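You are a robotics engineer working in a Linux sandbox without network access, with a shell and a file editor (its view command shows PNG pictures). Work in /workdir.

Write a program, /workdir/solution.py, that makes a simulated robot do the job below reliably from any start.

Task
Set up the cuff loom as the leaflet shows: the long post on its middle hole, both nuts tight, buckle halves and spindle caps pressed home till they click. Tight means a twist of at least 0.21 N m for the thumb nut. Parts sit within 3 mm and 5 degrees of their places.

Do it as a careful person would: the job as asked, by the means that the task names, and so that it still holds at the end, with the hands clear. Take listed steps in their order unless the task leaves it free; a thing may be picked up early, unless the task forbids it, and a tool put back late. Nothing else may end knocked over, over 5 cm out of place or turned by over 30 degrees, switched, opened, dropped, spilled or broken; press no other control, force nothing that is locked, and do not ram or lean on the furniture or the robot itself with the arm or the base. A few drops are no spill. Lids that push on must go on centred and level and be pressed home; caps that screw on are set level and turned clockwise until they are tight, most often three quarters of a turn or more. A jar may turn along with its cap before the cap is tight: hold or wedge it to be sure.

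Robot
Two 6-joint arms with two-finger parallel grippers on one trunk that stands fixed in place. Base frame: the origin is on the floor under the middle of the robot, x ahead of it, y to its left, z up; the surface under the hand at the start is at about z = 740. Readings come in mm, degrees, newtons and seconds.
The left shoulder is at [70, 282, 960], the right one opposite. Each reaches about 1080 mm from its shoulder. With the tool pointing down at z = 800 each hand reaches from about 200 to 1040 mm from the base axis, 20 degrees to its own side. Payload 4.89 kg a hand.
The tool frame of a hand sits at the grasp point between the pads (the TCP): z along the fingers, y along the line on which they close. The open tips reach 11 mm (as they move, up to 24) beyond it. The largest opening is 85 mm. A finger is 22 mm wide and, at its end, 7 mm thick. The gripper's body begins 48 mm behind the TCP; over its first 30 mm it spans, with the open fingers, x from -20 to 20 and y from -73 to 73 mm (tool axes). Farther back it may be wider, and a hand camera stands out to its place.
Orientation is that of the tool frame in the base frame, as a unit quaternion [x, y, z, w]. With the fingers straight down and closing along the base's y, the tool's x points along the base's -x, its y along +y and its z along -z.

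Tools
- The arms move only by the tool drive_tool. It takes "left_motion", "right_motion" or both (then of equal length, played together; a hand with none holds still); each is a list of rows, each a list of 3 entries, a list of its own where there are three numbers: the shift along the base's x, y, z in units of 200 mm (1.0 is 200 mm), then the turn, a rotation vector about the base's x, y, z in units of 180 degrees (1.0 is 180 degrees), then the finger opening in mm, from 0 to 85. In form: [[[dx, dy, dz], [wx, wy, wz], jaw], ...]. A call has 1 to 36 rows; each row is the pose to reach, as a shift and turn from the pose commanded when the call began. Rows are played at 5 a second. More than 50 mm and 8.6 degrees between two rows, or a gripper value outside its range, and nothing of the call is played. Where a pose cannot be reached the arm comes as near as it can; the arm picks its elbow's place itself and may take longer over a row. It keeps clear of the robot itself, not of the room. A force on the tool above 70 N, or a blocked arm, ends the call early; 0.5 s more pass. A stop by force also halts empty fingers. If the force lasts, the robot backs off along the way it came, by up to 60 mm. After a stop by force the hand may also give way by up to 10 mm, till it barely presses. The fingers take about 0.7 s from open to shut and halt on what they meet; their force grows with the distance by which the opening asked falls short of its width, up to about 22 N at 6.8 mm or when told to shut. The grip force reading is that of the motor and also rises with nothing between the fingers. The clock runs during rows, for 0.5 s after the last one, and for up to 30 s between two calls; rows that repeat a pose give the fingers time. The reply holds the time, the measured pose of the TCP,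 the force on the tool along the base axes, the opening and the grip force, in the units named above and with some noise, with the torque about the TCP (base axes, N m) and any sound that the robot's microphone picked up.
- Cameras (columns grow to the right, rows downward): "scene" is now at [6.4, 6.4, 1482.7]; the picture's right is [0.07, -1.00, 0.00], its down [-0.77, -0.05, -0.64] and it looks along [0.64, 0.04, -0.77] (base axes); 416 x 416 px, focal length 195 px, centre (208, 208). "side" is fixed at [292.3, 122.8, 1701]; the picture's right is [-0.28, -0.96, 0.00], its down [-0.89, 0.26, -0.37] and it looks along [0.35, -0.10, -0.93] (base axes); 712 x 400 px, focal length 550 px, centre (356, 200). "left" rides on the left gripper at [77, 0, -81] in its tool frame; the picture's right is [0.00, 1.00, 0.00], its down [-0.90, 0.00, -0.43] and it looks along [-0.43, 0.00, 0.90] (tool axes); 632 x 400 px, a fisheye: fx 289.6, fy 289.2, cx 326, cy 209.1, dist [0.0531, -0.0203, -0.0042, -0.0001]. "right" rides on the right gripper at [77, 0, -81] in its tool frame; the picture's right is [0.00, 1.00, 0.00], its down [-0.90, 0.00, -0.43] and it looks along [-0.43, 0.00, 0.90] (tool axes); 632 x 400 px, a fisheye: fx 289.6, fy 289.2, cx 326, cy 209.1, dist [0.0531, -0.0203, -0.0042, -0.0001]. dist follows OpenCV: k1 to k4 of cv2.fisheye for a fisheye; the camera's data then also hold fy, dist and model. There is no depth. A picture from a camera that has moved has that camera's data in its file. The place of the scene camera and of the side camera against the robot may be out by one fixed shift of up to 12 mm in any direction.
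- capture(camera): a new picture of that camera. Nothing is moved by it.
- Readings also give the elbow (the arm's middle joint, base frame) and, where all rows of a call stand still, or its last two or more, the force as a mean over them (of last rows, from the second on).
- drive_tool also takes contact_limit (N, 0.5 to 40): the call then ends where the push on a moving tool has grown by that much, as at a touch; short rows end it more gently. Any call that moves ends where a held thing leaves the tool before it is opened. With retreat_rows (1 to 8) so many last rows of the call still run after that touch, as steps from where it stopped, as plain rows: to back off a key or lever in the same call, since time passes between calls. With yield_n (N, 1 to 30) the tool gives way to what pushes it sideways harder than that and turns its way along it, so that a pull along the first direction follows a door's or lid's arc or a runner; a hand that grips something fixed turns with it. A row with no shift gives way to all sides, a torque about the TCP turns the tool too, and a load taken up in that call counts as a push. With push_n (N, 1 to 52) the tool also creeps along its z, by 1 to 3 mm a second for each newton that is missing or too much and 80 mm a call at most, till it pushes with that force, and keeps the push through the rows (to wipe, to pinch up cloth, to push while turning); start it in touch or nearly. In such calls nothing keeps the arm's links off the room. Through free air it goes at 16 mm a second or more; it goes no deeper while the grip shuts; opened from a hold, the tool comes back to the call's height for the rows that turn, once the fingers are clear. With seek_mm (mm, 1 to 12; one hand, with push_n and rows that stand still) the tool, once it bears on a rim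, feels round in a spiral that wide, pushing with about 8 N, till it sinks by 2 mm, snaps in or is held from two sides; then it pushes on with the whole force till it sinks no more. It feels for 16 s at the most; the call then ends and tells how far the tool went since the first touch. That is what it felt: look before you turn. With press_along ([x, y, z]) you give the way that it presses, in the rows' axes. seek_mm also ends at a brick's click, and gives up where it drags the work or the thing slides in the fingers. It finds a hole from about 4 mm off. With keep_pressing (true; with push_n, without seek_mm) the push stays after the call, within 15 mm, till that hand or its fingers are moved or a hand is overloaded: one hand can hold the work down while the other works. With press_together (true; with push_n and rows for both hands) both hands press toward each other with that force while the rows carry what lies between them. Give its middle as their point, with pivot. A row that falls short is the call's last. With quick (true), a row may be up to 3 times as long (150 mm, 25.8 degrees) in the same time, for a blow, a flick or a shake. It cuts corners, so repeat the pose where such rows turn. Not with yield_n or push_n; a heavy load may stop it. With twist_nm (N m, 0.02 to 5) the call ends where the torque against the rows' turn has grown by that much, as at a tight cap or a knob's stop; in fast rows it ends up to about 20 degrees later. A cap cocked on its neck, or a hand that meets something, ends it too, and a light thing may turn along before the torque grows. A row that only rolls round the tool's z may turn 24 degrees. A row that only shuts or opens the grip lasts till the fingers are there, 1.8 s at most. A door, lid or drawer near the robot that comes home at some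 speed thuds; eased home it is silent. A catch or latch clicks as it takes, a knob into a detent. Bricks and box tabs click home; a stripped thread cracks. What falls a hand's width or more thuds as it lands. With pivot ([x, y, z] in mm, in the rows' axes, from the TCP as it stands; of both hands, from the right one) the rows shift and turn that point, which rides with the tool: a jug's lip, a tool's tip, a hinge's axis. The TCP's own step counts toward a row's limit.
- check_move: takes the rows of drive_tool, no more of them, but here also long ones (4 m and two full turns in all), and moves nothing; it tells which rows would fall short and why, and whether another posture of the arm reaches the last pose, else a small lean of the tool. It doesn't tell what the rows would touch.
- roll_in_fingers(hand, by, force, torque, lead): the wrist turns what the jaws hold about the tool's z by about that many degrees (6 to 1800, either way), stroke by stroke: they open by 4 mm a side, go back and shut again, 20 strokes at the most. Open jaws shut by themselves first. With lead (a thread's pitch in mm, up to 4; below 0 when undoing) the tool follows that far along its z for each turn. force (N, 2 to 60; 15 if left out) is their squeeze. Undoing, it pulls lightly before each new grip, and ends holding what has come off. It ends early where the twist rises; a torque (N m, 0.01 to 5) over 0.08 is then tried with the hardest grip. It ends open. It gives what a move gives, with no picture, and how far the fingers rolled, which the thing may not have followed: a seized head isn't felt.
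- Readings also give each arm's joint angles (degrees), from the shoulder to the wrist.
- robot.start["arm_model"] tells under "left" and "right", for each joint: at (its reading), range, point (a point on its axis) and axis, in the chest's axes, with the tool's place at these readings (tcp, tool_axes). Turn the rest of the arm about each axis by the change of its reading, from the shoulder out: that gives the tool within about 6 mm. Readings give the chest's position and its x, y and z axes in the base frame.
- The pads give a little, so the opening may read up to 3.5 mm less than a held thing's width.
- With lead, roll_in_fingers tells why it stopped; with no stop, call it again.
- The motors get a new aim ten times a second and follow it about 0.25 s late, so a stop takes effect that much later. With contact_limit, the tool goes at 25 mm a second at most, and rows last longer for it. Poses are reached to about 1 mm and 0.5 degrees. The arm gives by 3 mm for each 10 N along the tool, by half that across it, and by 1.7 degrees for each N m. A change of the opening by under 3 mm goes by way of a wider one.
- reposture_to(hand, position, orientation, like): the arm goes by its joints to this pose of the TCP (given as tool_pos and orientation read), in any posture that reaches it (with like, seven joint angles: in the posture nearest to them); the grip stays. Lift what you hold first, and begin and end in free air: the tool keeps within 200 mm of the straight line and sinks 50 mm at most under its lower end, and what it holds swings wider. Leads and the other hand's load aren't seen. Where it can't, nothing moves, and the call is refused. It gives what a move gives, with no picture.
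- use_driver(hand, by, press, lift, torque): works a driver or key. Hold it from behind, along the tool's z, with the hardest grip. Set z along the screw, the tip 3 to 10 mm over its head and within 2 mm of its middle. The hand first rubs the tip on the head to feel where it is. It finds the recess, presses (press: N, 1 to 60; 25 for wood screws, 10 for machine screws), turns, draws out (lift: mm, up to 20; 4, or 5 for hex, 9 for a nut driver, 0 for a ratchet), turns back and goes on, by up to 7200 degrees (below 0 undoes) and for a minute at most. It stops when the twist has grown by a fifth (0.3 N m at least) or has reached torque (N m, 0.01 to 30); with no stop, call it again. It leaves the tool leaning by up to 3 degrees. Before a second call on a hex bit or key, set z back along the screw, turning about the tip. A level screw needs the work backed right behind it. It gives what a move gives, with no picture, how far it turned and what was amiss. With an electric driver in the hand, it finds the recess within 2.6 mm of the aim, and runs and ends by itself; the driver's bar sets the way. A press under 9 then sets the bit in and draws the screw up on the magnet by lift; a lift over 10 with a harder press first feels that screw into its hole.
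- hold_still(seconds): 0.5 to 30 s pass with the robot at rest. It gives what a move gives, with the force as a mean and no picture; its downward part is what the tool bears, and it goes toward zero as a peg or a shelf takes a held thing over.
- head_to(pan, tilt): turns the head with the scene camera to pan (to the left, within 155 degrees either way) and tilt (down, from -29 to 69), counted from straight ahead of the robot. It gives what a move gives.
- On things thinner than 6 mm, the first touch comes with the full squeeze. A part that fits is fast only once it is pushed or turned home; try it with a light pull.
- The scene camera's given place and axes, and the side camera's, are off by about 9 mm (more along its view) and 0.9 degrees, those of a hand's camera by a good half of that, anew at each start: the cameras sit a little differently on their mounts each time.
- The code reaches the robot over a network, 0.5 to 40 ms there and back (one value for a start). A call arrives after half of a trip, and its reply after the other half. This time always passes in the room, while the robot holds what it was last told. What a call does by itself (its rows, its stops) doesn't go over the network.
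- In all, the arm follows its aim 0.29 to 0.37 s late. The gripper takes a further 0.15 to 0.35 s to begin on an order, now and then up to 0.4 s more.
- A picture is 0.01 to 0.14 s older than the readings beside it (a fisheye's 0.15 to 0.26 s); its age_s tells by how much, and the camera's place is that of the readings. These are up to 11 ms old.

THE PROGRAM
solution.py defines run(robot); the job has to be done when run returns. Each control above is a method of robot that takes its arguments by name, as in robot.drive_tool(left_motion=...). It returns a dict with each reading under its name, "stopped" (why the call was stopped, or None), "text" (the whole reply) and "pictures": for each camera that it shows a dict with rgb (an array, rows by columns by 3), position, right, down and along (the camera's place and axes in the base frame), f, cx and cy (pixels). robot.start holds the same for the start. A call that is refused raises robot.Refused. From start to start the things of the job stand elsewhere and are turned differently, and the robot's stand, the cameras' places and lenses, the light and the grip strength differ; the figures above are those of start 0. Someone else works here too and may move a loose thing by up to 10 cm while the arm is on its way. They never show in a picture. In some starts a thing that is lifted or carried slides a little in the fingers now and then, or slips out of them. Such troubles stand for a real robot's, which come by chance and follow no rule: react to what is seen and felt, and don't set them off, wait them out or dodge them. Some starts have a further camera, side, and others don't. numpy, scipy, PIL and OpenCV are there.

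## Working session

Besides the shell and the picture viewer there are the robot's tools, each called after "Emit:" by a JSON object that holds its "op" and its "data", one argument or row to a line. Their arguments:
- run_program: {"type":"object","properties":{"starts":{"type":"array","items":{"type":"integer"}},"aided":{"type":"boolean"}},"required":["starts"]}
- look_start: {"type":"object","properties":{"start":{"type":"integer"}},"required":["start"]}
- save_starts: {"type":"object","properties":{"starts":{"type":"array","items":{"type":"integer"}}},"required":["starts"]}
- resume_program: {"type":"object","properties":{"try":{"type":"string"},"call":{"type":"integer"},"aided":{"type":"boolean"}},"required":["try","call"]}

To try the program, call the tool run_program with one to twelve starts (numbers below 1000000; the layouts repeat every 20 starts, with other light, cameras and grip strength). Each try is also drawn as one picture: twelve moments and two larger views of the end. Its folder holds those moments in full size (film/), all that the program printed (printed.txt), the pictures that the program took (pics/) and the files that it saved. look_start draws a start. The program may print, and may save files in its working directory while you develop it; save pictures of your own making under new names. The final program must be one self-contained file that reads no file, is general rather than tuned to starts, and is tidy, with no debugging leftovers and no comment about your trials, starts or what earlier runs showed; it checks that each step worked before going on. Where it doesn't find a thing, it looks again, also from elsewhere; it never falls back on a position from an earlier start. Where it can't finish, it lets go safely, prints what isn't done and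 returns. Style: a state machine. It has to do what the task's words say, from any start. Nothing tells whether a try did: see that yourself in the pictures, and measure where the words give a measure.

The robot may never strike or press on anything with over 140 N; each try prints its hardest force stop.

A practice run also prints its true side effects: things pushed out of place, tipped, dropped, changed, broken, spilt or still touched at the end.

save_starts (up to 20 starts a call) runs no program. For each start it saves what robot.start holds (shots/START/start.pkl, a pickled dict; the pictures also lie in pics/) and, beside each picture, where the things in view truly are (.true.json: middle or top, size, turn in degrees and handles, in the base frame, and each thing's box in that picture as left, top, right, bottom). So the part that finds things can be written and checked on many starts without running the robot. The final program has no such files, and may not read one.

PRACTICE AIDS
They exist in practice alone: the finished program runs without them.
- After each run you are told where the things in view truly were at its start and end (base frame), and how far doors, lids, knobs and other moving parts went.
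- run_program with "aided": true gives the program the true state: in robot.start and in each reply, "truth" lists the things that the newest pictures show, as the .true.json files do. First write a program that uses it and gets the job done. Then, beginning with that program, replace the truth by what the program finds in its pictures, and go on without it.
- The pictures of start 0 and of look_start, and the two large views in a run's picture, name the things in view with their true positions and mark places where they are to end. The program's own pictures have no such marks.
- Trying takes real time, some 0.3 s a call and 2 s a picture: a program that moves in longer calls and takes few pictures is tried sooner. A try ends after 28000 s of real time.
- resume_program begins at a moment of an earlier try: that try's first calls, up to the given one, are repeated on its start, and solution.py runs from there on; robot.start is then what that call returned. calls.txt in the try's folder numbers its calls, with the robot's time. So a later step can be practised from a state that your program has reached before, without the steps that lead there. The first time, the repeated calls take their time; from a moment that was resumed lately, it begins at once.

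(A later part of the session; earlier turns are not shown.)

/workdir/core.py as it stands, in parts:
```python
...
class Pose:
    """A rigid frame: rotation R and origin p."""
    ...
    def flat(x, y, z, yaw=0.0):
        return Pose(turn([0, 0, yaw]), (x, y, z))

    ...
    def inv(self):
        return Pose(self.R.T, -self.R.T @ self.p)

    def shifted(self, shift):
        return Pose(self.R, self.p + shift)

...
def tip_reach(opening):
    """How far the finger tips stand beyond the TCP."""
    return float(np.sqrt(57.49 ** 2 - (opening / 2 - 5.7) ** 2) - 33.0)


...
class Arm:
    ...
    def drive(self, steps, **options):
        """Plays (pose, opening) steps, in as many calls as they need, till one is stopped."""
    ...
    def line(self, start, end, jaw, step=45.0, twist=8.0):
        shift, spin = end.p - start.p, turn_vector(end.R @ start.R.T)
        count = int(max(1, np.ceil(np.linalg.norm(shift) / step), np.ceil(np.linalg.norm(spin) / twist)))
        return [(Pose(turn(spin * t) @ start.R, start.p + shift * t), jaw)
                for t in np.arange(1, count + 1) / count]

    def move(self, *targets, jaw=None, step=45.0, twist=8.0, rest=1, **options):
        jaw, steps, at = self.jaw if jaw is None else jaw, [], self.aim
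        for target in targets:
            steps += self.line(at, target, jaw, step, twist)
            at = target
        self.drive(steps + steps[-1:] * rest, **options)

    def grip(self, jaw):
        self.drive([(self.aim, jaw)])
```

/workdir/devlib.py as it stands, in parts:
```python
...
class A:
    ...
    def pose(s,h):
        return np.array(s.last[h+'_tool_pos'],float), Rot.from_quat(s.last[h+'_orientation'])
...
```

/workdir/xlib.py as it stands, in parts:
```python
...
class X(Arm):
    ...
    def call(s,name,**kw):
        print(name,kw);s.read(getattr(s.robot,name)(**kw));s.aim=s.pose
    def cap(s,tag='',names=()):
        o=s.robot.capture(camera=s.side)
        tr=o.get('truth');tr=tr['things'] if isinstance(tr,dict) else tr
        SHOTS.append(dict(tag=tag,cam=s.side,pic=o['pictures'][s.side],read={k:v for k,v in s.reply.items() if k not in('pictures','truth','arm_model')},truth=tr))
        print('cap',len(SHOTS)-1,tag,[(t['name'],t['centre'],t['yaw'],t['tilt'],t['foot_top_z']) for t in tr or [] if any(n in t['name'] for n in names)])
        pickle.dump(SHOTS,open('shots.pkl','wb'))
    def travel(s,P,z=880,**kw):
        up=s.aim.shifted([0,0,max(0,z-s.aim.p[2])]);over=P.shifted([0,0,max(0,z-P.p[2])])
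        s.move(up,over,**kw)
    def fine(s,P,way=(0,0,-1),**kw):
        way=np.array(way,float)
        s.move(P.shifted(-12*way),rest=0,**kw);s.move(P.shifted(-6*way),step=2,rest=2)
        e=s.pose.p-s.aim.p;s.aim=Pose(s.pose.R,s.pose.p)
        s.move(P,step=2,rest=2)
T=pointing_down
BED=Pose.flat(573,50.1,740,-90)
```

```bash
cd /workdir && cat runs/009_start0/printed.txt | cut -c1-130
```

```text
big                          t2.5 [-0.3 -0.2  0.7] [ 0.06  0.1  -0.  ] [5.7, 15.0, 0.0, 110.6, 125.5, 90.1, -54.3]
stay                         t4.0 [-0.4  0.2  0.2] [0.16 0.04 0.1 ] [5.6, 15.0, 0.0, 110.6, 125.6, 90.1, -54.2]
down 6 step 2                t5.5 [-0.6  0.1  0.2] [0.16 0.04 0.1 ] [5.6, 15.5, 0.0, 111.1, 126.5, 90.1, -54.2]
down 6 step 2                t7.0 [-0.6  0.2  0. ] [0.16 0.04 0.1 ] [5.6, 16.0, 0.0, 111.4, 127.4, 90.1, -54.2]
down 6 step 2                t8.4 [-0.5 -0.1  0.2] [0.16 0.04 0.1 ] [5.6, 16.6, 0.0, 111.8, 128.3, 90.1, -54.2]
down 6 step 1                t10.5 [ 0.  -0.1  0.2] [0.16 0.04 0.1 ] [5.7, 17.1, 0.0, 112.1, 129.2, 90.1, -54.2]
down 6 step 1                t12.6 [-0.3 -0.1  0. ] [0.16 0.04 0.1 ] [5.7, 17.7, 0.0, 112.4, 130.1, 90.1, -54.2]
down 6 step 1                t14.7 [-0.1 -0.1  0.6] [0.16 0.04 0.1 ] [5.7, 18.2, 0.0, 112.7, 130.9, 90.1, -54.2]
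down 6 step .5               t17.9 [-0.2 -0.2  0.1] [0.16 0.04 0.1 ] [5.7, 18.8, 0.0, 113.1, 131.9, 90.1, -54.2]
down 6 step .5               t21.2 [-0.2 -0.3 -0.2] [0.16 0.04 0.1 ] [5.7, 19.5, 0.0, 113.4, 132.8, 90.1, -54.2]
down 6 step .5               t24.5 [-0.3 -0.4  0. ] [0.16 0.04 0.1 ] [5.7, 20.1, 0.0, 113.7, 133.7, 90.1, -54.2]
down 6 step 6                t25.6 [-0.2 -0.4  0. ] [0.16 0.04 0.1 ] [5.7, 20.7, 0.0, 114.0, 134.6, 90.1, -54.2]
down 6 step 6                t26.6 [-0.2 -0.2 -0.5] [0.16 0.04 0.1 ] [5.7, 21.4, 0.0, 114.2, 135.5, 90.1, -54.2]
down 6 step 6                t27.7 [-0.1 -0.3  0.6] [0.16 0.04 0.1 ] [5.7, 21.9, 0.0, 114.5, 136.3, 90.1, -54.2]
down 6 step 2 cl             t29.2 [-0.2 -0.5 -0.4] [0.16 0.04 0.1 ] [5.7, 22.6, 0.0, 114.8, 137.3, 90.1, -54.2]
down 6 step 2 cl             t30.6 [ 0.  -0.4 -0.4] [0.16 0.04 0.1 ] [5.7, 23.3, 0.0, 115.0, 138.2, 90.1, -54.2]
down 6 step 2 cl             t32.1 [-0.2 -0.6  0.4] [0.16 0.04 0.1 ] [5.7, 23.9, 0.0, 115.2, 139.0, 90.1, -54.2]
up 6 step 2 cl               t33.6 [-0.2 -0.5  0.1] [0.16 0.04 0.1 ] [5.7, 23.2, 0.0, 115.0, 138.1, 90.1, -54.2]
up 6 step 2 cl               t35.1 [-0.1 -0.6 -0.1] [0.16 0.04 0.1 ] [5.7, 22.6, 0.0, 114.7, 137.2, 90.1, -54.2]
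up 6 step 2 cl               t36.5 [-0.4 -0.6  0. ] [0.16 0.04 0.1 ] [5.7, 21.9, 0.0, 114.5, 136.4, 90.1, -54.2]
x .3                         t37.6 [-0.8 -0.6  0. ] [0.16 0.04 0.1 ] [5.7, 21.9, 0.0, 114.5, 136.3, 90.1, -54.2]
x .3                         t38.7 [0.1 0.4 0.3] [0.16 0.04 0.1 ] [5.6, 22.0, 0.0, 114.4, 136.3, 90.1, -54.3]
x .3                         t39.8 [-0.4 -0.5  0.3] [0.16 0.04 0.1 ] [5.7, 22.0, 0.0, 114.3, 136.3, 90.1, -54.2]
x .3                         t40.8 [-0.7 -0.4  0.2] [0.16 0.04 0.1 ] [5.7, 22.0, 0.0, 114.4, 136.3, 90.1, -54.2]
x .3                         t41.9 [ 0.3 -0.7  0.3] [0.16 0.04 0.1 ] [5.7, 22.1, 0.0, 114.2, 136.2, 90.1, -54.2]
x .3                         t43.0 [-0.1 -0.7  0.3] [0.16 0.04 0.1 ] [5.7, 22.1, 0.0, 114.2, 136.2, 90.1, -54.2]
y .3                         t44.1 [-0.1 -1.   0.3] [0.16 0.04 0.1 ] [5.7, 22.1, 0.0, 114.2, 136.2, 90.1, -54.2]
y .3                         t45.1 [-0.3 -0.   0.3] [0.16 0.04 0.1 ] [5.6, 22.1, 0.0, 114.3, 136.3, 90.1, -54.3]
y .3                         t46.2 [-0.3 -0.3  0.3] [0.16 0.04 0.1 ] [5.6, 22.1, 0.0, 114.3, 136.3, 90.1, -54.3]
y .3                         t47.3 [-0.3 -0.6  0.3] [0.16 0.04 0.1 ] [5.6, 22.1, 0.0, 114.3, 136.3, 90.1, -54.3]
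y .3                         t48.4 [0.7 0.2 0.4] [0.16 0.04 0.1 ] [5.4, 22.1, 0.0, 114.2, 136.2, 90.1, -54.4]
y .3                         t49.4 [ 0.7 -0.1  0.4] [0.16 0.04 0.1 ] [5.4, 22.1, 0.0, 114.2, 136.2, 90.1, -54.4]
big                          t52.5 [-0.1  0.2  0.6] [0.23 0.04 0.04] [18.4, 44.6, 0.0, 63.1, 107.6, 90.1, 38.4]
stay                         t54.0 [-0.1  0.1  0.3] [ 0.11  0.02 -0.08] [18.4, 44.6, 0.0, 63.2, 107.7, 90.1, 38.3]
down 6 step 2                t55.5 [-0.2  0.1  0.8] [ 0.11  0.02 -0.08] [18.4, 44.9, 0.0, 63.6, 108.4, 90.1, 38.3]
down 6 step 2                t56.9 [ 0.  -0.1  0.6] [ 0.11  0.02 -0.08] [18.4, 45.2, 0.0, 64.0, 109.1, 90.1, 38.3]
down 6 step 2                t58.4 [-0.2 -0.1  0.4] [ 0.23  0.04 -0.08] [18.4, 45.5, 0.0, 64.4, 109.8, 90.1, 38.3]
down 6 step 1                t60.5 [ 0.  -0.2  0. ] [ 0.11  0.02 -0.08] [18.4, 45.8, 0.0, 64.8, 110.5, 90.1, 38.3]
down 6 step 1                t62.5 [ 0.2 -0.4  0.4] [ 0.11  0.02 -0.08] [18.4, 46.2, 0.0, 65.1, 111.1, 90.1, 38.3]
down 6 step 1                t64.6 [-0.1 -0.3  0.1] [ 0.11  0.02 -0.08] [18.4, 46.5, 0.0, 65.4, 111.8, 90.1, 38.3]
down 6 step .5               t67.9 [-0.1 -0.5  0.4] [ 0.11  0.02 -0.08] [18.4, 46.8, 0.0, 65.7, 112.5, 90.1, 38.4]
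down 6 step .5               t71.2 [-0.3 -0.4  0.1] [ 0.11  0.02 -0.08] [18.4, 47.2, 0.0, 66.1, 113.1, 90.1, 38.4]
down 6 step .5               t74.4 [-0.5 -0.4  0.4] [ 0.11  0.02 -0.08] [18.4, 47.5, 0.0, 66.4, 113.8, 90.1, 38.4]
down 6 step 6                t75.5 [-0.1 -0.5 -0.4] [ 0.11  0.02 -0.08] [18.4, 47.9, 0.0, 66.7, 114.5, 90.1, 38.4]
down 6 step 6                t76.6 [-0.3  0.1 -0.5] [ 0.23  0.04 -0.08] [18.4, 48.3, 0.0, 67.0, 115.1, 90.1, 38.3]
down 6 step 6                t77.7 [-0.1 -0.2 -0.6] [ 0.11  0.02 -0.08] [18.4, 48.7, 0.0, 67.2, 115.8, 90.1, 38.3]
down 6 step 2 cl             t79.1 [ 0.  -0.1 -0.9] [ 0.11  0.02 -0.08] [18.4, 49.1, 0.0, 67.4, 116.4, 90.1, 38.3]
down 6 step 2 cl             t80.6 [ 0.   0.  -0.3] [ 0.23  0.04 -0.08] [18.4, 49.4, 0.0, 67.7, 117.0, 90.1, 38.3]
down 6 step 2 cl             t82.1 [ 0.  -0.2  0. ] [ 0.11  0.02 -0.08] [18.4, 49.8, 0.0, 67.9, 117.6, 90.1, 38.3]
up 6 step 2 cl               t83.5 [-0.2 -0.3 -0.5] [ 0.11  0.02 -0.08] [18.4, 49.4, 0.0, 67.7, 117.0, 90.1, 38.3]
up 6 step 2 cl               t85.0 [ 0.  -0.2  0.4] [ 0.11  0.02 -0.08] [18.4, 49.0, 0.0, 67.4, 116.3, 90.1, 38.3]
up 6 step 2 cl               t86.5 [-0.1 -0.1  0.1] [ 0.11  0.02 -0.08] [18.4, 48.6, 0.0, 67.2, 115.7, 90.1, 38.4]
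x .3                         t87.6 [-0.4 -0.1  0. ] [ 0.11  0.02 -0.08] [18.4, 48.6, 0.0, 67.2, 115.7, 90.1, 38.4]
x .3                         t88.6 [ 0.  -0.2  0. ] [ 0.11  0.02 -0.08] [18.4, 48.7, 0.0, 67.0, 115.6, 90.1, 38.3]
x .3                         t89.7 [-0.3 -0.2  0. ] [ 0.11  0.02 -0.08] [18.4, 48.7, 0.0, 67.0, 115.6, 90.1, 38.3]
x .3                         t90.8 [-0.6 -0.2  0. ] [ 0.11  0.02 -0.08] [18.4, 48.7, 0.0, 67.0, 115.6, 90.1, 38.3]
x .3                         t91.9 [ 0.2 -0.3  0.1] [ 0.23  0.04 -0.08] [18.4, 48.9, 0.0, 66.7, 115.5, 90.1, 38.3]
x .3                         t92.9 [-0.1 -0.3  0.1] [ 0.11  0.02 -0.08] [18.4, 48.9, 0.0, 66.7, 115.5, 90.1, 38.3]
y .3                         t94.0 [-0.1 -0.6  0.1] [ 0.11  0.02 -0.08] [18.4, 48.9, 0.0, 66.7, 115.5, 90.1, 38.3]
y .3                         t95.1 [-0.1 -0.9  0.1] [ 0.11  0.02 -0.08] [18.4, 48.9, 0.0, 66.7, 115.5, 90.1, 38.3]
y .3                         t96.1 [-0.1 -0.2  0.1] [ 0.11  0.02 -0.08] [18.3, 48.8, 0.0, 66.9, 115.6, 90.1, 38.2]
y .3                         t97.2 [-0.1 -0.6  0. ] [ 0.11  0.02 -0.08] [18.3, 48.8, 0.0, 66.9, 115.6, 90.1, 38.2]
y .3                         t98.3 [-0.1 -0.9  0. ] [ 0.11  0.02 -0.08] [18.3, 48.8, 0.0, 66.9, 115.6, 90.1, 38.2]
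y .3                         t99.4 [0.  0.1 0.1] [ 0.11  0.02 -0.08] [18.2, 48.7, 0.0, 67.0, 115.6, 90.1, 38.2]
```

```bash
cd /workdir && tail -3 runs/008_start0/calls.txt
cat > solution.py <<'EOF'
import sys,time; sys.path.insert(0,'/workdir')
from xlib import *
def run(robot):
    L=X(robot,'left',0)
    t0=time.time()
    L.grip(38)
    s=BED([-185,0,0])
    z=788-7+tip_reach(29)
    L.move(T([s[0],s[1],z],135))
    for k in range(12):
        p=[s[0],s[1],z]
        L.aim=L.aim
        steps=[]
        for j in range(3):
            a,b=T(p,135),T(p,45)
            steps+=[(a,26)]+L.line(a,b,26,twist=23)+[(b,26),(b,38)]+L.line(b,a,38,twist=23)+[(a,38)]
        L.drive(steps,twist_nm=0.12)
        if L.stopped: break
        z-=270/360*1.25
        L.move(T([s[0],s[1],z],135),rest=0)
        if k%3==0: L.cap('s',['nut'])
    print('real',time.time()-t0)
    L.call('hold_still',seconds=0.5)
    L.cap('snug',['nut'])
    L.grip(38);L.move(T(L.aim.p,130),twist=23)
    L.grip(0)
    for k in range(15):
        L.move(T(L.aim.p,L.aim.yaw-3),rest=2)
        if abs(L.torque[2])>0.35: break
    L.cap('tight',['nut','bed'])
    L.grip(38)
    L.move(L.aim.shifted([0,0,90]))
EOF
```

```text
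92 309.5 s capture
93 312.1 s drive_tool
94 312.1 s capture
```

Emit:
{"op": "resume_program", "data": {
  "try": "008_start0",
  "call": 94,
  "aided": true
}}

```text
start 0: the program ran to its end; ended at 439 s after 45 calls; force stops 0; side effects: none; picture: runs/010_start0/film.png
truly, at the start (base frame, mm): cuff loom bed middle [604.0, 50.0, 761.0], turned -90.0 degrees; short post middle [668.0, -110.0, 770.0], turned 88.0 degrees; long post middle [702.0, 242.0, 770.0], turned -71.0 degrees; bobbin spindle middle [748.0, 76.0, 781.0], turned 90.0 degrees; orange bobbin middle [492.0, 344.0, 762.0], turned 26.0 degrees; bobbin spindle middle [748.0, 24.0, 781.0], turned 90.0 degrees; green bobbin middle [718.0, -253.0, 762.0], turned 0.0 degrees; red buckle tongue middle [621.0, -269.0, 746.0], turned 20.0 degrees; red buckle socket middle [597.0, 357.0, 746.0], turned -169.0 degrees; thumb nut middle [698.0, 382.0, 747.0], turned 90.0 degrees; thumb nut middle [748.0, -139.0, 747.0], turned 80.0 degrees; spindle cap middle [491.0, 232.0, 749.0], turned -36.0 degrees; spindle cap middle [493.0, -186.0, 749.0], turned -54.0 degrees; pin block middle [573.0, -360.0, 752.0], turned -78.0 degrees; guide plate middle [678.0, -350.0, 745.0], turned -98.0 degrees; white sample bracelet middle [594.0, 523.0, 749.0], turned -58.0 degrees
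truly, at the end (base frame, mm): cuff loom bed middle [604.0, 50.0, 761.0], turned -90.0 degrees; short post middle [572.0, 208.0, 788.0], turned -90.0 degrees; long post middle [572.0, -81.0, 788.0], turned 85.0 degrees; bobbin spindle middle [748.0, 76.0, 781.0], turned 90.0 degrees; orange bobbin middle [492.0, 344.0, 762.0], turned 26.0 degrees; bobbin spindle middle [748.0, 24.0, 781.0], turned 90.0 degrees; green bobbin middle [718.0, -253.0, 762.0], turned 0.0 degrees; red buckle tongue middle [621.0, -269.0, 746.0], turned 20.0 degrees; red buckle socket middle [597.0, 357.0, 746.0], turned -169.0 degrees; thumb nut middle [572.0, 235.0, 773.0], turned -20.0 degrees; thumb nut middle [572.0, -115.0, 773.0], turned 179.0 degrees; spindle cap middle [491.0, 232.0, 749.0], turned -36.0 degrees; spindle cap middle [493.0, -186.0, 749.0], turned -54.0 degrees; pin block middle [573.0, -360.0, 752.0], turned -78.0 degrees; guide plate middle [678.0, -350.0, 745.0], turned -98.0 degrees; ball post middle [693.0, -435.0, 756.0], turned -90.0 degrees
0 0.0 j6 -75.1 
l t414 [572.1 234.5 796.3] yaw 129.9 tilt [ 0.01 -0.26] F [0.3 0.7 0. ] T [ 0.04  0.02 -0.02] w 38.0 0.1 j6 -44.3 
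l t415 [572.2 234.6 796.4] yaw 129.9 tilt [ 0.01 -0.26] F [0.34 0.02 0.07] T [-0.04  0.04  0.05] w 30.2 21.9 j6 -44.3 
l t416 [572.2 234.6 796.4] yaw 127.1 tilt [ 0.   -0.26] F [-0.02  0.2   0.01] T [ 0.03 -0.08  0.11] w 30.2 21.7 j6 -47.2 
l t418 [572.2 234.6 796.3] yaw 124.3 tilt [-0.01 -0.26] F [ 0.03 -0.28  0.07] T [0.03 0.03 0.07] w 30.2 22.1 j6 -50.1 
l t420 [572.1 234.7 796.4] yaw 121.0 tilt [-0.01 -0.26] F [-0.05 -0.09 -0.3 ] T [-0.06  0.02  0.06] w 30.2 22.2 j6 -53.3 
l t421 [572.1 234.8 796.8] yaw 117.9 tilt [-0.02 -0.26] F [-0.14  0.16 -2.14] T [0.01 0.01 0.03] w 30.2 22.3 j6 -56.4 
l t422 [572.3 234.7 797.2] yaw 115.0 tilt [-0.03 -0.25] F [-0.43  0.25  0.05] T [ 0.03 -0.02  0.04] w 29.6 21.6 j6 -59.4 
l t424 [572.3 234.7 797.4] yaw 111.9 tilt [-0.13 -0.19] F [-0.14 -0.27  0.52] T [-0.09  0.01 -0.01] w 29.4 21.8 j6 -62.5 
l t425 [572.3 234.7 797.6] yaw 109.1 tilt [-0.13 -0.19] F [ 0.07  0.   -0.19] T [-0.02  0.04 -0.09] w 29.4 22.3 j6 -65.3 
l t426 [572.1 234.7 797.5] yaw 105.8 tilt [-0.07 -0.09] F [-0.04 -0.27 -0.31] T [ 0.01 -0.02 -0.05] w 28.4 22.0 j6 -68.5 
l t428 [572.2 234.5 797.5] yaw 102.7 tilt [-0.14 -0.18] F [-0.39 -0.07  0.35] T [ 0.02 -0.01 -0.06] w 28.3 21.7 j6 -71.7 
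l t430 [572.2 234.4 797.4] yaw 100.4 tilt [-0.23 -0.1 ] F [-0.35 -0.12  2.61] T [0.   0.07 0.17] w 27.7 21.1 j6 -74.0 
l t431 [572.2 234.4 797.4] yaw 97.4 tilt [-0.24 -0.1 ] F [-0.28 -0.42  2.73] T [-0.03 -0.07  0.17] w 27.7 22.1 j6 -77.0 
l t432 [572.2 234.4 797.4] yaw 94.5 tilt [-0.24 -0.09] F [-0.1  -0.44  0.93] T [ 0.03 -0.03  0.22] w 28.0 21.9 j6 -79.9 
l t434 [572.1 234.5 797.4] yaw 91.5 tilt [-0.24 -0.08] F [ 0.09 -0.11 -0.04] T [0.03 0.12 0.27] w 28.0 21.6 j6 -83.0 
l t435 [572.1 234.5 797.3] yaw 88.2 tilt [-0.16  0.  ] F [-0.14 -0.19  0.35] T [ 0.   -0.03  0.3 ] w 28.3 21.7 j6 -86.1 
l t436 [572.1 234.5 797.3] yaw 85.5 tilt [-0.16  0.01] F [-0.22 -0.11  0.41] T [-0.01 -0.11  0.23] w 28.9 21.6 j6 -88.9 
cap 4 tight [('cuff loom bed', [604.0, 50.0, 761.0], -90.0, 0, [740.0, 782.0]), ('thumb nut', [572.0, 235.0, 773.0], -20.0, 0, [766.0, 781.0]), ('thumb nut', [572.0, -115.0, 773.0], 179.0, 0, [766.0, 781.0])]
l t438 [572.1 234.5 797.3] yaw 85.1 tilt [-0.16  0.01] F [0.07 0.26 0.05] T [0.03 0.01 0.01] w 37.9 0.0 j6 -89.4 
l t439 [572.  234.4 887.2] yaw 85.1 tilt [-0.25 -0.07] F [ 0.7 -0.6 -0.3] T [0.   0.01 0.01] w 37.9 0.1 j6 -89.4
```

```bash
cd /workdir && head -30 runs/010_start0/printed.txt | cut -c1-230
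```

```text
l t312 [572.6 234.9 805.4] yaw 89.6 tilt [-0.   -0.16] F [-0.11  0.    0.22] T [ 0.01 -0.03 -0.01] w 38.0 0.1 j6 -84.7 
l t315 [573.4 234.8 804.6] yaw 135.0 tilt [ 0.17 -0.19] F [ 0.8  0.1 -0.1] T [ 0.01  0.   -0.01] w 38.0 0.1 j6 -39.3 
l t325 [573.3 234.7 804.5] yaw 134.8 tilt [ 0.34 -0.39] F [-0.8  0.6 -0.6] T [ 0.01  0.01 -0.05] w 37.6 0.1 j6 -39.4 
l t326 [573.5 234.8 803.6] yaw 134.7 tilt [ 0.23 -0.34] F [ 0.2 -0.2 -1. ] T [ 0.05 -0.01 -0.01] w 37.6 0.1 j6 -39.5 
cap 0 s [('thumb nut', [572.0, 235.0, 780.0], 113.0, 0, [773.0, 788.0]), ('thumb nut', [572.0, -115.0, 773.0], 179.0, 0, [766.0, 781.0])]
l t336 [573.3 235.2 804.1] yaw 134.8 tilt [ 0.02 -0.26] F [ 1.2 -0.1 -0.2] T [0.   0.03 0.  ] w 37.6 0.2 j6 -39.6 
l t337 [573.  235.2 803. ] yaw 134.7 tilt [ 0.02 -0.26] F [0.3 0.5 0. ] T [-0.01  0.    0.  ] w 37.6 0.2 j6 -39.7 
l t348 [573.2 235.4 803.3] yaw 134.8 tilt [ 0.02 -0.26] F [-0.7 -0.6 -0.4] T [0.   0.01 0.03] w 37.6 0.1 j6 -39.6 
l t349 [573.3 235.3 802. ] yaw 134.7 tilt [-0.04 -0.11] F [0.7 0.  0.3] T [-0.02 -0.01  0.  ] w 37.6 0.1 j6 -39.7 
l t360 [573.2 234.8 801.8] yaw 135.0 tilt [ 0.02 -0.26] F [-0.3  0.2 -0.8] T [-0.03  0.02  0.  ] w 38.1 0.0 j6 -39.4 
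l t361 [573.2 234.8 801.7] yaw 135.0 tilt [ 0.02 -0.26] F [-0.1  0.7  0.1] T [ 0.01  0.02 -0.01] w 38.1 0.1 j6 -39.5 
cap 1 s [('thumb nut', [572.0, 235.0, 777.0], 23.0, 0, [770.0, 785.0]), ('thumb nut', [572.0, -115.0, 773.0], 179.0, 0, [766.0, 781.0])]
l t372 [573.  235.  800.8] yaw 135.0 tilt [ 0.11 -0.04] F [ 0.5 -0.8  0. ] T [0.03 0.02 0.01] w 37.8 0.0 j6 -39.4 
l t373 [573.  235.  799.7] yaw 135.0 tilt [ 0.11 -0.04] F [-0.1 -0.1  0.1] T [-0.02  0.03  0.03] w 37.8 0.1 j6 -39.5 
l t384 [573.3 235.3 800. ] yaw 134.7 tilt [ 0.33 -0.39] F [-0.4 -0.6  0.3] T [-0.01  0.03  0.02] w 38.8 0.1 j6 -39.5 
l t385 [573.3 235.3 799.1] yaw 134.6 tilt [ 0.27 -0.24] F [0.2 0.2 0.3] T [-0.01  0.   -0.01] w 38.8 0.2 j6 -39.6 
l t395 [572.6 235.2 799.5] yaw 135.0 tilt [ 0.34 -0.39] F [-0.1 -0.2 -0.7] T [0.   0.   0.02] w 38.4 0.0 j6 -39.4 
l t396 [572.6 235.1 798.5] yaw 134.8 tilt [ 0.23 -0.34] F [ 0.3 -0.4  0.7] T [ 0.03 -0.01 -0.01] w 38.4 0.1 j6 -39.5 
cap 2 s [('thumb nut', [572.0, 235.0, 774.0], -67.0, 0, [767.0, 782.0]), ('thumb nut', [572.0, -115.0, 773.0], 179.0, 0, [766.0, 781.0])]
l t407 [573.2 235.2 798.1] yaw 135.0 tilt [ 0.34 -0.39] F [-0.1 -0.2 -0.4] T [ 0.03  0.01 -0.02] w 38.4 0.1 j6 -39.3 
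l t408 [573.2 235.2 798. ] yaw 134.8 tilt [ 0.34 -0.39] F [ 0.   0.5 -0.4] T [ 0.01  0.01 -0.02] w 38.4 0.0 j6 -39.5 
l t410 [572.4 235.7 797.3] yaw 96.5 tilt [-0.41  0.06] F [-1.1  0.1  0.4] T [-0.02  0.    0.11] w 28.8 8.9 j6 -78.1 stopped in row 5 (left hand): the torque grew by the amount asked; the commanded pose is n
real 124.48681831359863
hold_still {'seconds': 0.5}
l t411 [572.5 235.3 797.5] yaw 99.4 tilt [-0.26  0.22] F [-0.68  2.36  0.39] T [0.08 0.01 0.02] w 28.2 7.2 j6 -75.1 
cap 3 snug [('thumb nut', [572.0, 235.0, 773.0], -9.0, 0, [766.0, 781.0]), ('thumb nut', [572.0, -115.0, 773.0], 179.0, 0, [766.0, 781.0])]
l t412 [572.5 235.3 797.5] yaw 99.4 tilt [-0.26  0.22] F [ 0.02  0.41 -0.05] T [ 0.   -0.01 -0.03] w 38.0 0.0 j6 -75.1 
l t414 [572.1 234.5 796.3] yaw 129.9 tilt [ 0.01 -0.26] F [0.3 0.7 0. ] T [ 0.04  0.02 -0.02] w 38.0 0.1 j6 -44.3 
l t415 [572.2 234.6 796.4] yaw 129.9 tilt [ 0.01 -0.26] F [0.34 0.02 0.07] T [-0.04  0.04  0.05] w 30.2 21.9 j6 -44.3 
l t416 [572.2 234.6 796.4] yaw 127.1 tilt [ 0.   -0.26] F [-0.02  0.2   0.01] T [ 0.03 -0.08  0.11] w 30.2 21.7 j6 -47.2 
```

```bash
cd /workdir && tail -1 runs/010_start0/calls.txt
cat > solution.py <<'EOF'
import sys,time; sys.path.insert(0,'/workdir')
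from xlib import *
def run(robot):
    L=X(robot,'left');R=X(robot,'right')
    L.move(T([480,500,950],150))
    R.move(T([450,-280,800],-90),twist=20,step=1000)
    src=Pose.flat(620.1,-269.1,740,-159.7)
    G=src@T([-13,0,2+tip_reach(33)],0)
    R.travel(G,jaw=48);R.fine(G);R.grip(0);R.cap('grip')
    held=R.pose.inv()@src
    dst=BED@Pose.flat(-141+22.7,0,18+48.5,180)
    P=dst@held.inv();way=dst.R[:,0]
    R.travel(P.shifted(-40*way));R.fine(P.shifted(-27*way),way);R.cap('before',['tongue','bed'])
    for d in range(24,-3,-2):
        R.move(P.shifted(-d*way),step=1,rest=2,contact_limit=20)
        if d in(20,10): R.cap('d%d'%d,['tongue','bed'])
        if R.stopped: break
    R.cap('in',['tongue','bed'])
    R.move(R.aim.shifted(-4*way),step=1,rest=2,contact_limit=4)
    R.grip(48);R.cap('open',['tongue','bed'])
    R.move(R.aim.shifted([0,0,60]))
    R.cap('up',['tongue','bed'])
EOF
```

```text
139 439.2 s drive_tool
```

Emit:
{"op": "resume_program", "data": {
  "try": "010_start0",
  "call": 139,
  "aided": true
}}

```text
start 0: the program crashed; ended at 439 s after 2 calls; force stops 0; side effects: none; picture: runs/011_start0/film.png
truly, at the start (base frame, mm): cuff loom bed middle [604.0, 50.0, 761.0], turned -90.0 degrees; short post middle [668.0, -110.0, 770.0], turned 88.0 degrees; long post middle [702.0, 242.0, 770.0], turned -71.0 degrees; bobbin spindle middle [748.0, 76.0, 781.0], turned 90.0 degrees; orange bobbin middle [492.0, 344.0, 762.0], turned 26.0 degrees; bobbin spindle middle [748.0, 24.0, 781.0], turned 90.0 degrees; green bobbin middle [718.0, -253.0, 762.0], turned 0.0 degrees; red buckle tongue middle [621.0, -269.0, 746.0], turned 20.0 degrees; red buckle socket middle [597.0, 357.0, 746.0], turned -169.0 degrees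; thumb nut middle [698.0, 382.0, 747.0], turned 90.0 degrees; thumb nut middle [748.0, -139.0, 747.0], turned 80.0 degrees; spindle cap middle [491.0, 232.0, 749.0], turned -36.0 degrees; spindle cap middle [493.0, -186.0, 749.0], turned -54.0 degrees; pin block middle [573.0, -360.0, 752.0], turned -78.0 degrees; guide plate middle [678.0, -350.0, 745.0], turned -98.0 degrees; white sample bracelet middle [594.0, 523.0, 749.0], turned -58.0 degrees
truly, at the end (base frame, mm): cuff loom bed middle [604.0, 50.0, 761.0], turned -90.0 degrees; short post middle [572.0, 208.0, 788.0], turned -91.0 degrees; long post middle [572.0, -81.0, 788.0], turned 85.0 degrees; bobbin spindle middle [748.0, 76.0, 781.0], turned 90.0 degrees; orange bobbin middle [492.0, 344.0, 762.0], turned 26.0 degrees; bobbin spindle middle [748.0, 24.0, 781.0], turned 90.0 degrees; green bobbin middle [718.0, -253.0, 762.0], turned 0.0 degrees; red buckle tongue middle [621.0, -269.0, 746.0], turned 20.0 degrees; red buckle socket middle [597.0, 357.0, 746.0], turned -169.0 degrees; thumb nut middle [572.0, 235.0, 773.0], turned -21.0 degrees; thumb nut middle [572.0, -115.0, 773.0], turned 179.0 degrees; spindle cap middle [491.0, 232.0, 749.0], turned -36.0 degrees; spindle cap middle [493.0, -186.0, 749.0], turned -54.0 degrees; pin block middle [573.0, -360.0, 752.0], turned -78.0 degrees; purple sample bracelet middle [472.0, 527.0, 749.0], turned 132.0 degrees; white sample bracelet middle [594.0, 523.0, 749.0], turned -58.0 degrees
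l t439 [480.1 499.7 949.5] yaw 149.9 tilt [ 0.02 -0.36] F [ 0.5 -0.3  0.4] T [0.   0.   0.02] w 38.4 0.0 j6 -59.2 
Traceback (most recent call last):
  File "solution.py", line 6, in run
    R.move(T([450,-280,800],-90),twist=20,step=1000)
    ~~~~~~^^^^^^^^^^^^^^^^^^^^^^^^^^^^^^^^^^^^^^^^^^
  File "/workdir/core.py", line 391, in move
    self.drive(steps + steps[-1:] * rest, **options)
    ~~~~~~~~~~^^^^^^^^^^^^^^^^^^^^^^^^^^^^^^^^^^^^^^
  File "/workdir/core.py", line 374, in drive
    self.read(self.robot.drive_tool(**{f"{self.side}_motion": rows}, **options))
              ~~~~~~~~~~~~~~~~~~~~~^^^^^^^^^^^^^^^^^^^^^^^^^^^^^^^^^^^^^^^^^^^^
Refused: row 1 steps farther than a row can; nothing moved
```

```bash
cd /workdir && cat runs/011_start0/printed.txt | cut -c1-230|head -24
```

```text
l t439 [480.1 499.7 949.5] yaw 149.9 tilt [ 0.02 -0.36] F [ 0.5 -0.3  0.4] T [0.   0.   0.02] w 38.4 0.0 j6 -59.2 
Traceback (most recent call last):
  File "solution.py", line 6, in run
    R.move(T([450,-280,800],-90),twist=20,step=1000)
    ~~~~~~^^^^^^^^^^^^^^^^^^^^^^^^^^^^^^^^^^^^^^^^^^
  File "/workdir/core.py", line 391, in move
    self.drive(steps + steps[-1:] * rest, **options)
    ~~~~~~~~~~^^^^^^^^^^^^^^^^^^^^^^^^^^^^^^^^^^^^^^
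  File "/workdir/core.py", line 374, in drive
    self.read(self.robot.drive_tool(**{f"{self.side}_motion": rows}, **options))
              ~~~~~~~~~~~~~~~~~~~~~^^^^^^^^^^^^^^^^^^^^^^^^^^^^^^^^^^^^^^^^^^^^
Refused: row 1 steps farther than a row can; nothing moved
```

```bash
cd /workdir && sed -i 's/R.move(T(\[450,-280,800\],-90),twist=20,step=1000)/R.move(T([450,-280,850],-90))/' solution.py
```

```text
(no output)
```

Emit:
{"op": "resume_program", "data": {
  "try": "010_start0",
  "call": 139,
  "aided": true
}}

```text
start 0: the program ran to its end; ended at 486 s after 35 calls; force stops 0; side effects: none; picture: runs/012_start0/film.png
truly, at the start (base frame, mm): cuff loom bed middle [604.0, 50.0, 761.0], turned -90.0 degrees; short post middle [668.0, -110.0, 770.0], turned 88.0 degrees; long post middle [702.0, 242.0, 770.0], turned -71.0 degrees; bobbin spindle middle [748.0, 76.0, 781.0], turned 90.0 degrees; orange bobbin middle [492.0, 344.0, 762.0], turned 26.0 degrees; bobbin spindle middle [748.0, 24.0, 781.0], turned 90.0 degrees; green bobbin middle [718.0, -253.0, 762.0], turned 0.0 degrees; red buckle tongue middle [621.0, -269.0, 746.0], turned 20.0 degrees; red buckle socket middle [597.0, 357.0, 746.0], turned -169.0 degrees; thumb nut middle [698.0, 382.0, 747.0], turned 90.0 degrees; thumb nut middle [748.0, -139.0, 747.0], turned 80.0 degrees; spindle cap middle [491.0, 232.0, 749.0], turned -36.0 degrees; spindle cap middle [493.0, -186.0, 749.0], turned -54.0 degrees; pin block middle [573.0, -360.0, 752.0], turned -78.0 degrees; guide plate middle [678.0, -350.0, 745.0], turned -98.0 degrees; white sample bracelet middle [594.0, 523.0, 749.0], turned -58.0 degrees
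truly, at the end (base frame, mm): cuff loom bed middle [604.0, 50.0, 761.0], turned -90.0 degrees; short post middle [572.0, 208.0, 788.0], turned -91.0 degrees; long post middle [572.0, -81.0, 788.0], turned 85.0 degrees; bobbin spindle middle [748.0, 76.0, 781.0], turned 90.0 degrees; orange bobbin middle [492.0, 344.0, 762.0], turned 26.0 degrees; bobbin spindle middle [748.0, 24.0, 781.0], turned 90.0 degrees; green bobbin middle [718.0, -253.0, 762.0], turned 0.0 degrees; red buckle tongue middle [572.0, 167.0, 812.0], turned -22.0 degrees; red buckle socket middle [597.0, 357.0, 746.0], turned -169.0 degrees; thumb nut middle [572.0, 235.0, 773.0], turned -21.0 degrees; thumb nut middle [572.0, -115.0, 773.0], turned 179.0 degrees; spindle cap middle [491.0, 232.0, 749.0], turned -36.0 degrees; spindle cap middle [493.0, -186.0, 749.0], turned -54.0 degrees; purple sample bracelet middle [472.0, 527.0, 749.0], turned 132.0 degrees; white sample bracelet middle [594.0, 523.0, 749.0], turned -58.0 degrees; pink tier middle [348.0, 530.0, 761.0], turned -103.0 degrees
 -0.13] T [ 0.   -0.01 -0.02] w 34.0 22.2 j6 127.2 
cap 2 d20 [('cuff loom bed', [604.0, 50.0, 761.0], -90.0, 0, [740.0, 782.0]), ('red buckle tongue', [573.0, 148.0, 812.0], -38.0, 90, [806.0, 819.0])]
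r t467 [573.  137.4 830.5] yaw 90.0 tilt [-0.41 -0.57] F [-0.03 -0.26 -0.3 ] T [-0.02  0.    0.01] w 34.0 21.5 j6 127.4 
r t468 [572.7 139.2 830.6] yaw 90.2 tilt [-0.4  -0.57] F [ 0.05  0.29 -0.05] T [-0.01 -0.01  0.04] w 34.0 21.9 j6 127.5 
r t470 [572.6 140.5 830.6] yaw 90.0 tilt [-0.41 -0.57] F [-0.33 -0.03 -0.26] T [-0.02 -0.01  0.01] w 34.0 22.1 j6 127.6 
r t471 [572.5 142.8 830.5] yaw 90.0 tilt [-0.41 -0.57] F [ 0.05  0.09 -0.44] T [ 0.   -0.02  0.02] w 34.0 21.5 j6 127.7 
r t473 [572.5 145.  830.4] yaw 90.0 tilt [-0.41 -0.57] F [0.04 0.19 0.03] T [-0.05 -0.02  0.02] w 34.0 21.8 j6 127.8 
cap 3 d10 [('cuff loom bed', [604.0, 50.0, 761.0], -90.0, 0, [740.0, 782.0]), ('red buckle tongue', [573.0, 158.0, 813.0], -37.0, 90, [806.0, 819.0])]
r t474 [572.6 146.7 830.6] yaw 89.7 tilt [-0.   -0.32] F [-1.4  -0.02  0.1 ] T [0.   0.02 0.05] w 34.0 21.7 j6 128.1 
r t476 [572.6 148.9 830.1] yaw 89.8 tilt [-0.08 -0.24] F [-2.36 -0.81 -0.21] T [-0.04  0.04  0.07] w 34.0 21.8 j6 128.1 
r t477 [572.5 150.8 830.2] yaw 89.8 tilt [-0.08 -0.24] F [-0.22 -0.21 -0.16] T [-0.02 -0.02  0.  ] w 34.0 22.0 j6 128.3 
r t478 [572.7 153.1 830.1] yaw 89.9 tilt [-0.08 -0.24] F [-2.36 -0.67 -0.07] T [0.03 0.06 0.07] w 34.0 21.7 j6 128.3 
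r t480 [572.1 154.1 830.5] yaw 89.8 tilt [-0.32 -0.32] F [-2.12 -3.85  0.27] T [-0.04  0.03  0.07] w 34.0 22.1 j6 128.4 
     > heard: snap
r t481 [572.2 154.2 830.5] yaw 89.8 tilt [-0.41 -0.24] F [-4.38 -9.64  1.45] T [-0.08  0.    0.12] w 34.0 22.5 j6 128.5 
cap 4 in [('cuff loom bed', [604.0, 50.0, 761.0], -90.0, 0, [740.0, 782.0]), ('red buckle tongue', [572.0, 167.0, 812.0], -115.0, 90, [806.0, 819.0])]
r t483 [572.2 154.1 830.5] yaw 89.9 tilt [-0.32 -0.32] F [-3.1   2.04 -0.33] T [-0.14  0.02  0.04] w 34.0 21.7 j6 128.4 
r t485 [573.3 153.1 830.6] yaw 89.9 tilt [-0.32 -0.32] F [-1.24  0.64 -0.13] T [0.01 0.02 0.01] w 48.5 0.0 j6 128.3 
cap 5 open [('cuff loom bed', [604.0, 50.0, 761.0], -90.0, 0, [740.0, 782.0]), ('red buckle tongue', [572.0, 167.0, 812.0], -22.0, 90, [806.0, 819.0])]
r t486 [572.5 153.  890.4] yaw 89.9 tilt [-0.32 -0.32] F [ 0.3 -1.5 -0.3] T [0.02 0.   0.01] w 48.5 0.1 j6 128.3 
cap 6 up [('cuff loom bed', [604.0, 50.0, 761.0], -90.0, 0, [740.0, 782.0]), ('red buckle tongue', [572.0, 167.0, 812.0], -22.0, 90, [806.0, 819.0])]
```

```bash
cd /workdir && cat runs/012_start0/printed.txt | cut -c1-230|head -14
```

```text
l t439 [479.9 500.  949.5] yaw 150.0 tilt [-0.14 -0.08] F [ 0.5 -0.3  0.2] T [0.   0.   0.02] w 38.4 0.0 j6 -59.1 
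r t442 [ 449.6 -279.8  849.1] yaw -90.0 tilt [0.16 0.  ] F [ 0.2 -0.1 -0.3] T [0.02 0.01 0.  ] w 55.1 0.0 j6 -89.2 
r t445 [ 632.1 -264.8  880.6] yaw -159.9 tilt [-0.21 -0.15] F [0.1 0.1 0. ] T [-0.01 -0.03  0.02] w 48.5 0.0 j6 -18.0 
r t447 [ 631.9 -264.9  778.1] yaw -159.9 tilt [-0.21 -0.15] F [-0.2 -0.3 -0.1] T [-0.02 -0.01  0.03] w 48.5 0.1 j6 -18.0 
r t448 [ 632.1 -264.7  772.2] yaw -159.9 tilt [-0.21 -0.15] F [ 0.45  0.07 -0.1 ] T [-0.02 -0.03 -0.01] w 48.5 0.1 j6 -18.0 
r t450 [ 632.9 -264.8  764.5] yaw -159.9 tilt [ 0.38 -0.17] F [ 0.11  0.27 -0.3 ] T [ 0.01  0.01 -0.01] w 48.5 0.0 j6 -18.2 
r t452 [ 632.9 -264.8  764.5] yaw -159.9 tilt [ 0.38 -0.17] F [ 0.19  0.03 -0.09] T [ 0.   -0.02 -0.02] w 34.0 21.8 j6 -18.2 
cap 0 grip []
r t456 [571.9 114.7 879.4] yaw 90.0 tilt [-0.41 -0.57] F [ 0.3 -0.1  0.6] T [0.01 0.01 0.02] w 34.0 21.6 j6 126.0 
r t457 [572.6 115.9 830.8] yaw 90.0 tilt [-0.41 -0.57] F [-0.5  0.4 -0.1] T [-0.01 -0.02 -0.02] w 34.0 21.9 j6 126.0 
r t459 [572.3 121.8 830.7] yaw 90.0 tilt [-0.41 -0.57] F [-0.22  0.12 -0.15] T [ 0.    0.   -0.02] w 34.0 22.2 j6 126.4 
r t460 [573.1 128.1 830.5] yaw 90.0 tilt [-0.41 -0.57] F [ 0.2  -0.03 -0.16] T [0.   0.01 0.  ] w 34.0 21.6 j6 126.8 
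cap 1 before [('cuff loom bed', [604.0, 50.0, 761.0], -90.0, 0, [740.0, 782.0]), ('red buckle tongue', [573.0, 141.0, 812.0], -37.0, 90, [806.0, 819.0])]
r t462 [573.1 131.2 830.4] yaw 90.0 tilt [-0.41 -0.57] F [-0.01  0.04 -0.15] T [-0.01 -0.03  0.  ] w 34.0 21.8 j6 127.0 
```

```bash
cd /workdir
cat > solution.py <<'EOF'
import sys,time; sys.path.insert(0,'/workdir')
from xlib import *
def run(robot):
    L=X(robot,'left');R=X(robot,'right')
    R.move(T([480,-400,950],180))
    src=Pose.flat(574.68,352.34,740,-168.4)
    G=src@T([-31,0,2+tip_reach(33)],0)
    L.travel(G,jaw=48);L.move(G,step=20);L.grip(0);L.cap('grip')
    held=L.pose.inv()@src
    dst=BED@Pose.flat(100.7-10.3,0,18+48.5,0)
    P=dst@held.inv();way=dst.R[:,0]
    L.travel(P.shifted(-32*way));L.move(P.shifted(-32*way),step=20);L.cap('before',['socket','bed'])
    L.move(P.shifted(4*way),step=2,rest=1,contact_limit=10)
    L.cap('in',['socket','bed'])
    L.move(L.aim.shifted(-4*way),step=1,rest=2,contact_limit=4)
    L.grip(48);L.cap('open',['socket','bed'])
    L.move(L.aim.shifted([0,0,60]))
    for y,u,off in ((76,-45,0),(24,45,2)):
        G=T([748,y,819-22+tip_reach(8)],90)
        L.travel(G,jaw=24,z=890);L.move(G,step=20);L.cap('pre');L.grip(0);L.cap('grip')
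        held=L.pose.inv()@Pose.flat(748,y,744,0)
        L.move(L.aim.shifted([0,0,20]),step=4,contact_limit=10);L.cap('lift',['spindle'])
        dst=Pose.flat(*BED([u,75,6]),0);P=(dst@held.inv()).shifted([off,0,0])
        L.travel(P,z=900);L.move(P.shifted([0,0,15]),step=20);L.cap('over',['spindle'])
        L.move(P.shifted([0,0,-2]),step=1.5,contact_limit=4);L.cap('touch',['spindle'])
        if L.pose.p[2]>P.p[2]+3:
            L.drive([(L.aim,0)],push_n=10,seek_mm=4);L.aim=L.pose;L.cap('seek',['spindle'])
        L.grip(24);L.move(L.aim.shifted([0,0,50]));L.cap('done',['spindle'])
EOF
```

```text
(no output)
```

Emit:
{"op": "resume_program", "data": {
  "try": "012_start0",
  "call": 174,
  "aided": true
}}

```text
start 0: the program ran to its end; ended at 551 s after 44 calls; force stops 0; side effects: none; picture: runs/013_start0/film.png
truly, at the start (base frame, mm): cuff loom bed middle [604.0, 50.0, 761.0], turned -90.0 degrees; short post middle [668.0, -110.0, 770.0], turned 88.0 degrees; long post middle [702.0, 242.0, 770.0], turned -71.0 degrees; bobbin spindle middle [748.0, 76.0, 781.0], turned 90.0 degrees; orange bobbin middle [492.0, 344.0, 762.0], turned 26.0 degrees; bobbin spindle middle [748.0, 24.0, 781.0], turned 90.0 degrees; green bobbin middle [718.0, -253.0, 762.0], turned 0.0 degrees; red buckle tongue middle [621.0, -269.0, 746.0], turned 20.0 degrees; red buckle socket middle [597.0, 357.0, 746.0], turned -169.0 degrees; thumb nut middle [698.0, 382.0, 747.0], turned 90.0 degrees; thumb nut middle [748.0, -139.0, 747.0], turned 80.0 degrees; spindle cap middle [491.0, 232.0, 749.0], turned -36.0 degrees; spindle cap middle [493.0, -186.0, 749.0], turned -54.0 degrees; pin block middle [573.0, -360.0, 752.0], turned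 -78.0 degrees; guide plate middle [678.0, -350.0, 745.0], turned -98.0 degrees; white sample bracelet middle [594.0, 523.0, 749.0], turned -58.0 degrees
truly, at the end (base frame, mm): cuff loom bed middle [604.0, 50.0, 761.0], turned -90.0 degrees; short post middle [572.0, 208.0, 788.0], turned -90.0 degrees; long post middle [572.0, -81.0, 788.0], turned 85.0 degrees; bobbin spindle middle [748.0, 76.0, 781.0], turned 90.0 degrees; orange bobbin middle [492.0, 344.0, 762.0], turned 26.0 degrees; bobbin spindle middle [748.0, 24.0, 781.0], turned 90.0 degrees; green bobbin middle [718.0, -253.0, 762.0], turned 0.0 degrees; red buckle tongue middle [572.0, 167.0, 812.0], turned -15.0 degrees; red buckle socket middle [572.0, -11.0, 812.0], turned -96.0 degrees; thumb nut middle [572.0, 235.0, 773.0], turned -21.0 degrees; thumb nut middle [572.0, -115.0, 773.0], turned 179.0 degrees; spindle cap middle [491.0, 232.0, 749.0], turned -36.0 degrees; spindle cap middle [493.0, -186.0, 749.0], turned -54.0 degrees; pin block middle [573.0, -360.0, 752.0], turned -78.0 degrees; guide plate middle [678.0, -350.0, 745.0], turned -98.0 degrees; ball post middle [693.0, -435.0, 756.0], turned -90.0 degrees
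0]), ('spindle cap', [491.0, 232.0, 749.0], -36.0, 0, [740.0, 758.0]), ('spindle cap', [493.0, -186.0, 749.0], -54.0, 0, [740.0, 758.0])]
l t533 [629.  -24.3 890.6] yaw -31.8 tilt [-0.68  0.55] F [0.9 0.2 0.7] T [-0.01  0.   -0.01] w 24.2 0.2 j6 175.2 
     > left hand out of reach, approached as far as the arm can: row 16 (row 16: joint 6 at its end (1 is at the shoulder); short by 6.0 mm and 4.0 degrees)
l t535 [628.7 -24.2 822. ] yaw -31.8 tilt [-0.68  0.55] F [ 0.3 -0.3  0.2] T [-0.02 -0.01 -0.04] w 24.2 0.0 j6 175.2 
cap 10 pre []
l t536 [628.8 -24.2 822. ] yaw -31.8 tilt [-0.68  0.55] F [-0.06 -0.14  0.26] T [-0.02  0.02  0.  ] w 0.0 17.8 j6 175.2 
cap 11 grip []
l t538 [628.6 -24.2 841.6] yaw -31.8 tilt [-0.68  0.55] F [-0.2 -0.5 -0.8] T [-0.01 -0.02 -0.02] w 0.0 18.2 j6 175.2 
cap 12 lift [('bobbin spindle', [748.0, 76.0, 781.0], 90.0, 0, [744.0, 819.0]), ('bobbin spindle', [748.0, 24.0, 781.0], 90.0, 0, [744.0, 819.0]), ('spindle cap', [491.0, 232.0, 749.0], -36.0, 0, [740.0, 758.0]), ('spindle cap', [493.0, -186.0, 749.0], -54.0, 0, [740.0, 758.0])]
l t543 [412.  -90.9 900.5] yaw -153.4 tilt [0.09 0.61] F [ 0.8 -0.7  0.2] T [-0.04  0.02 -0.02] w 0.0 17.5 j6 69.4 
l t544 [411.  -91.5 839.8] yaw -153.4 tilt [0.06 0.72] F [-0.5  1.   0.5] T [ 0.02 -0.01 -0.01] w 0.0 17.8 j6 69.5 
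cap 13 over [('bobbin spindle', [748.0, 76.0, 781.0], 90.0, 0, [744.0, 819.0]), ('bobbin spindle', [748.0, 24.0, 781.0], 90.0, 0, [744.0, 819.0]), ('spindle cap', [491.0, 232.0, 749.0], -36.0, 0, [740.0, 758.0]), ('spindle cap', [493.0, -186.0, 749.0], -54.0, 0, [740.0, 758.0])]
l t548 [411.7 -91.6 823.3] yaw -153.4 tilt [0.06 0.72] F [ 1.5 -1.1 -0.9] T [-0.01  0.02  0.  ] w 0.0 17.6 j6 69.5 
cap 14 touch [('bobbin spindle', [748.0, 76.0, 781.0], 90.0, 0, [744.0, 819.0]), ('bobbin spindle', [748.0, 24.0, 781.0], 90.0, 0, [744.0, 819.0]), ('spindle cap', [491.0, 232.0, 749.0], -36.0, 0, [740.0, 758.0]), ('spindle cap', [493.0, -186.0, 749.0], -54.0, 0, [740.0, 758.0])]
l t549 [411.7 -91.6 823.3] yaw -153.4 tilt [0.06 0.72] F [-0.08 -0.26  0.25] T [ 0.01  0.01 -0.02] w 24.0 0.0 j6 69.5 
l t550 [411.5 -91.3 872.9] yaw -153.4 tilt [0.06 0.72] F [ 0.2  0.2 -0.6] T [-0.03  0.   -0.01] w 24.0 0.0 j6 69.5 
cap 15 done [('bobbin spindle', [748.0, 76.0, 781.0], 90.0, 0, [744.0, 819.0]), ('bobbin spindle', [748.0, 24.0, 781.0], 90.0, 0, [744.0, 819.0]), ('spindle cap', [491.0, 232.0, 749.0], -36.0, 0, [740.0, 758.0]), ('spindle cap', [493.0, -186.0, 749.0], -54.0, 0, [740.0, 758.0])]
```

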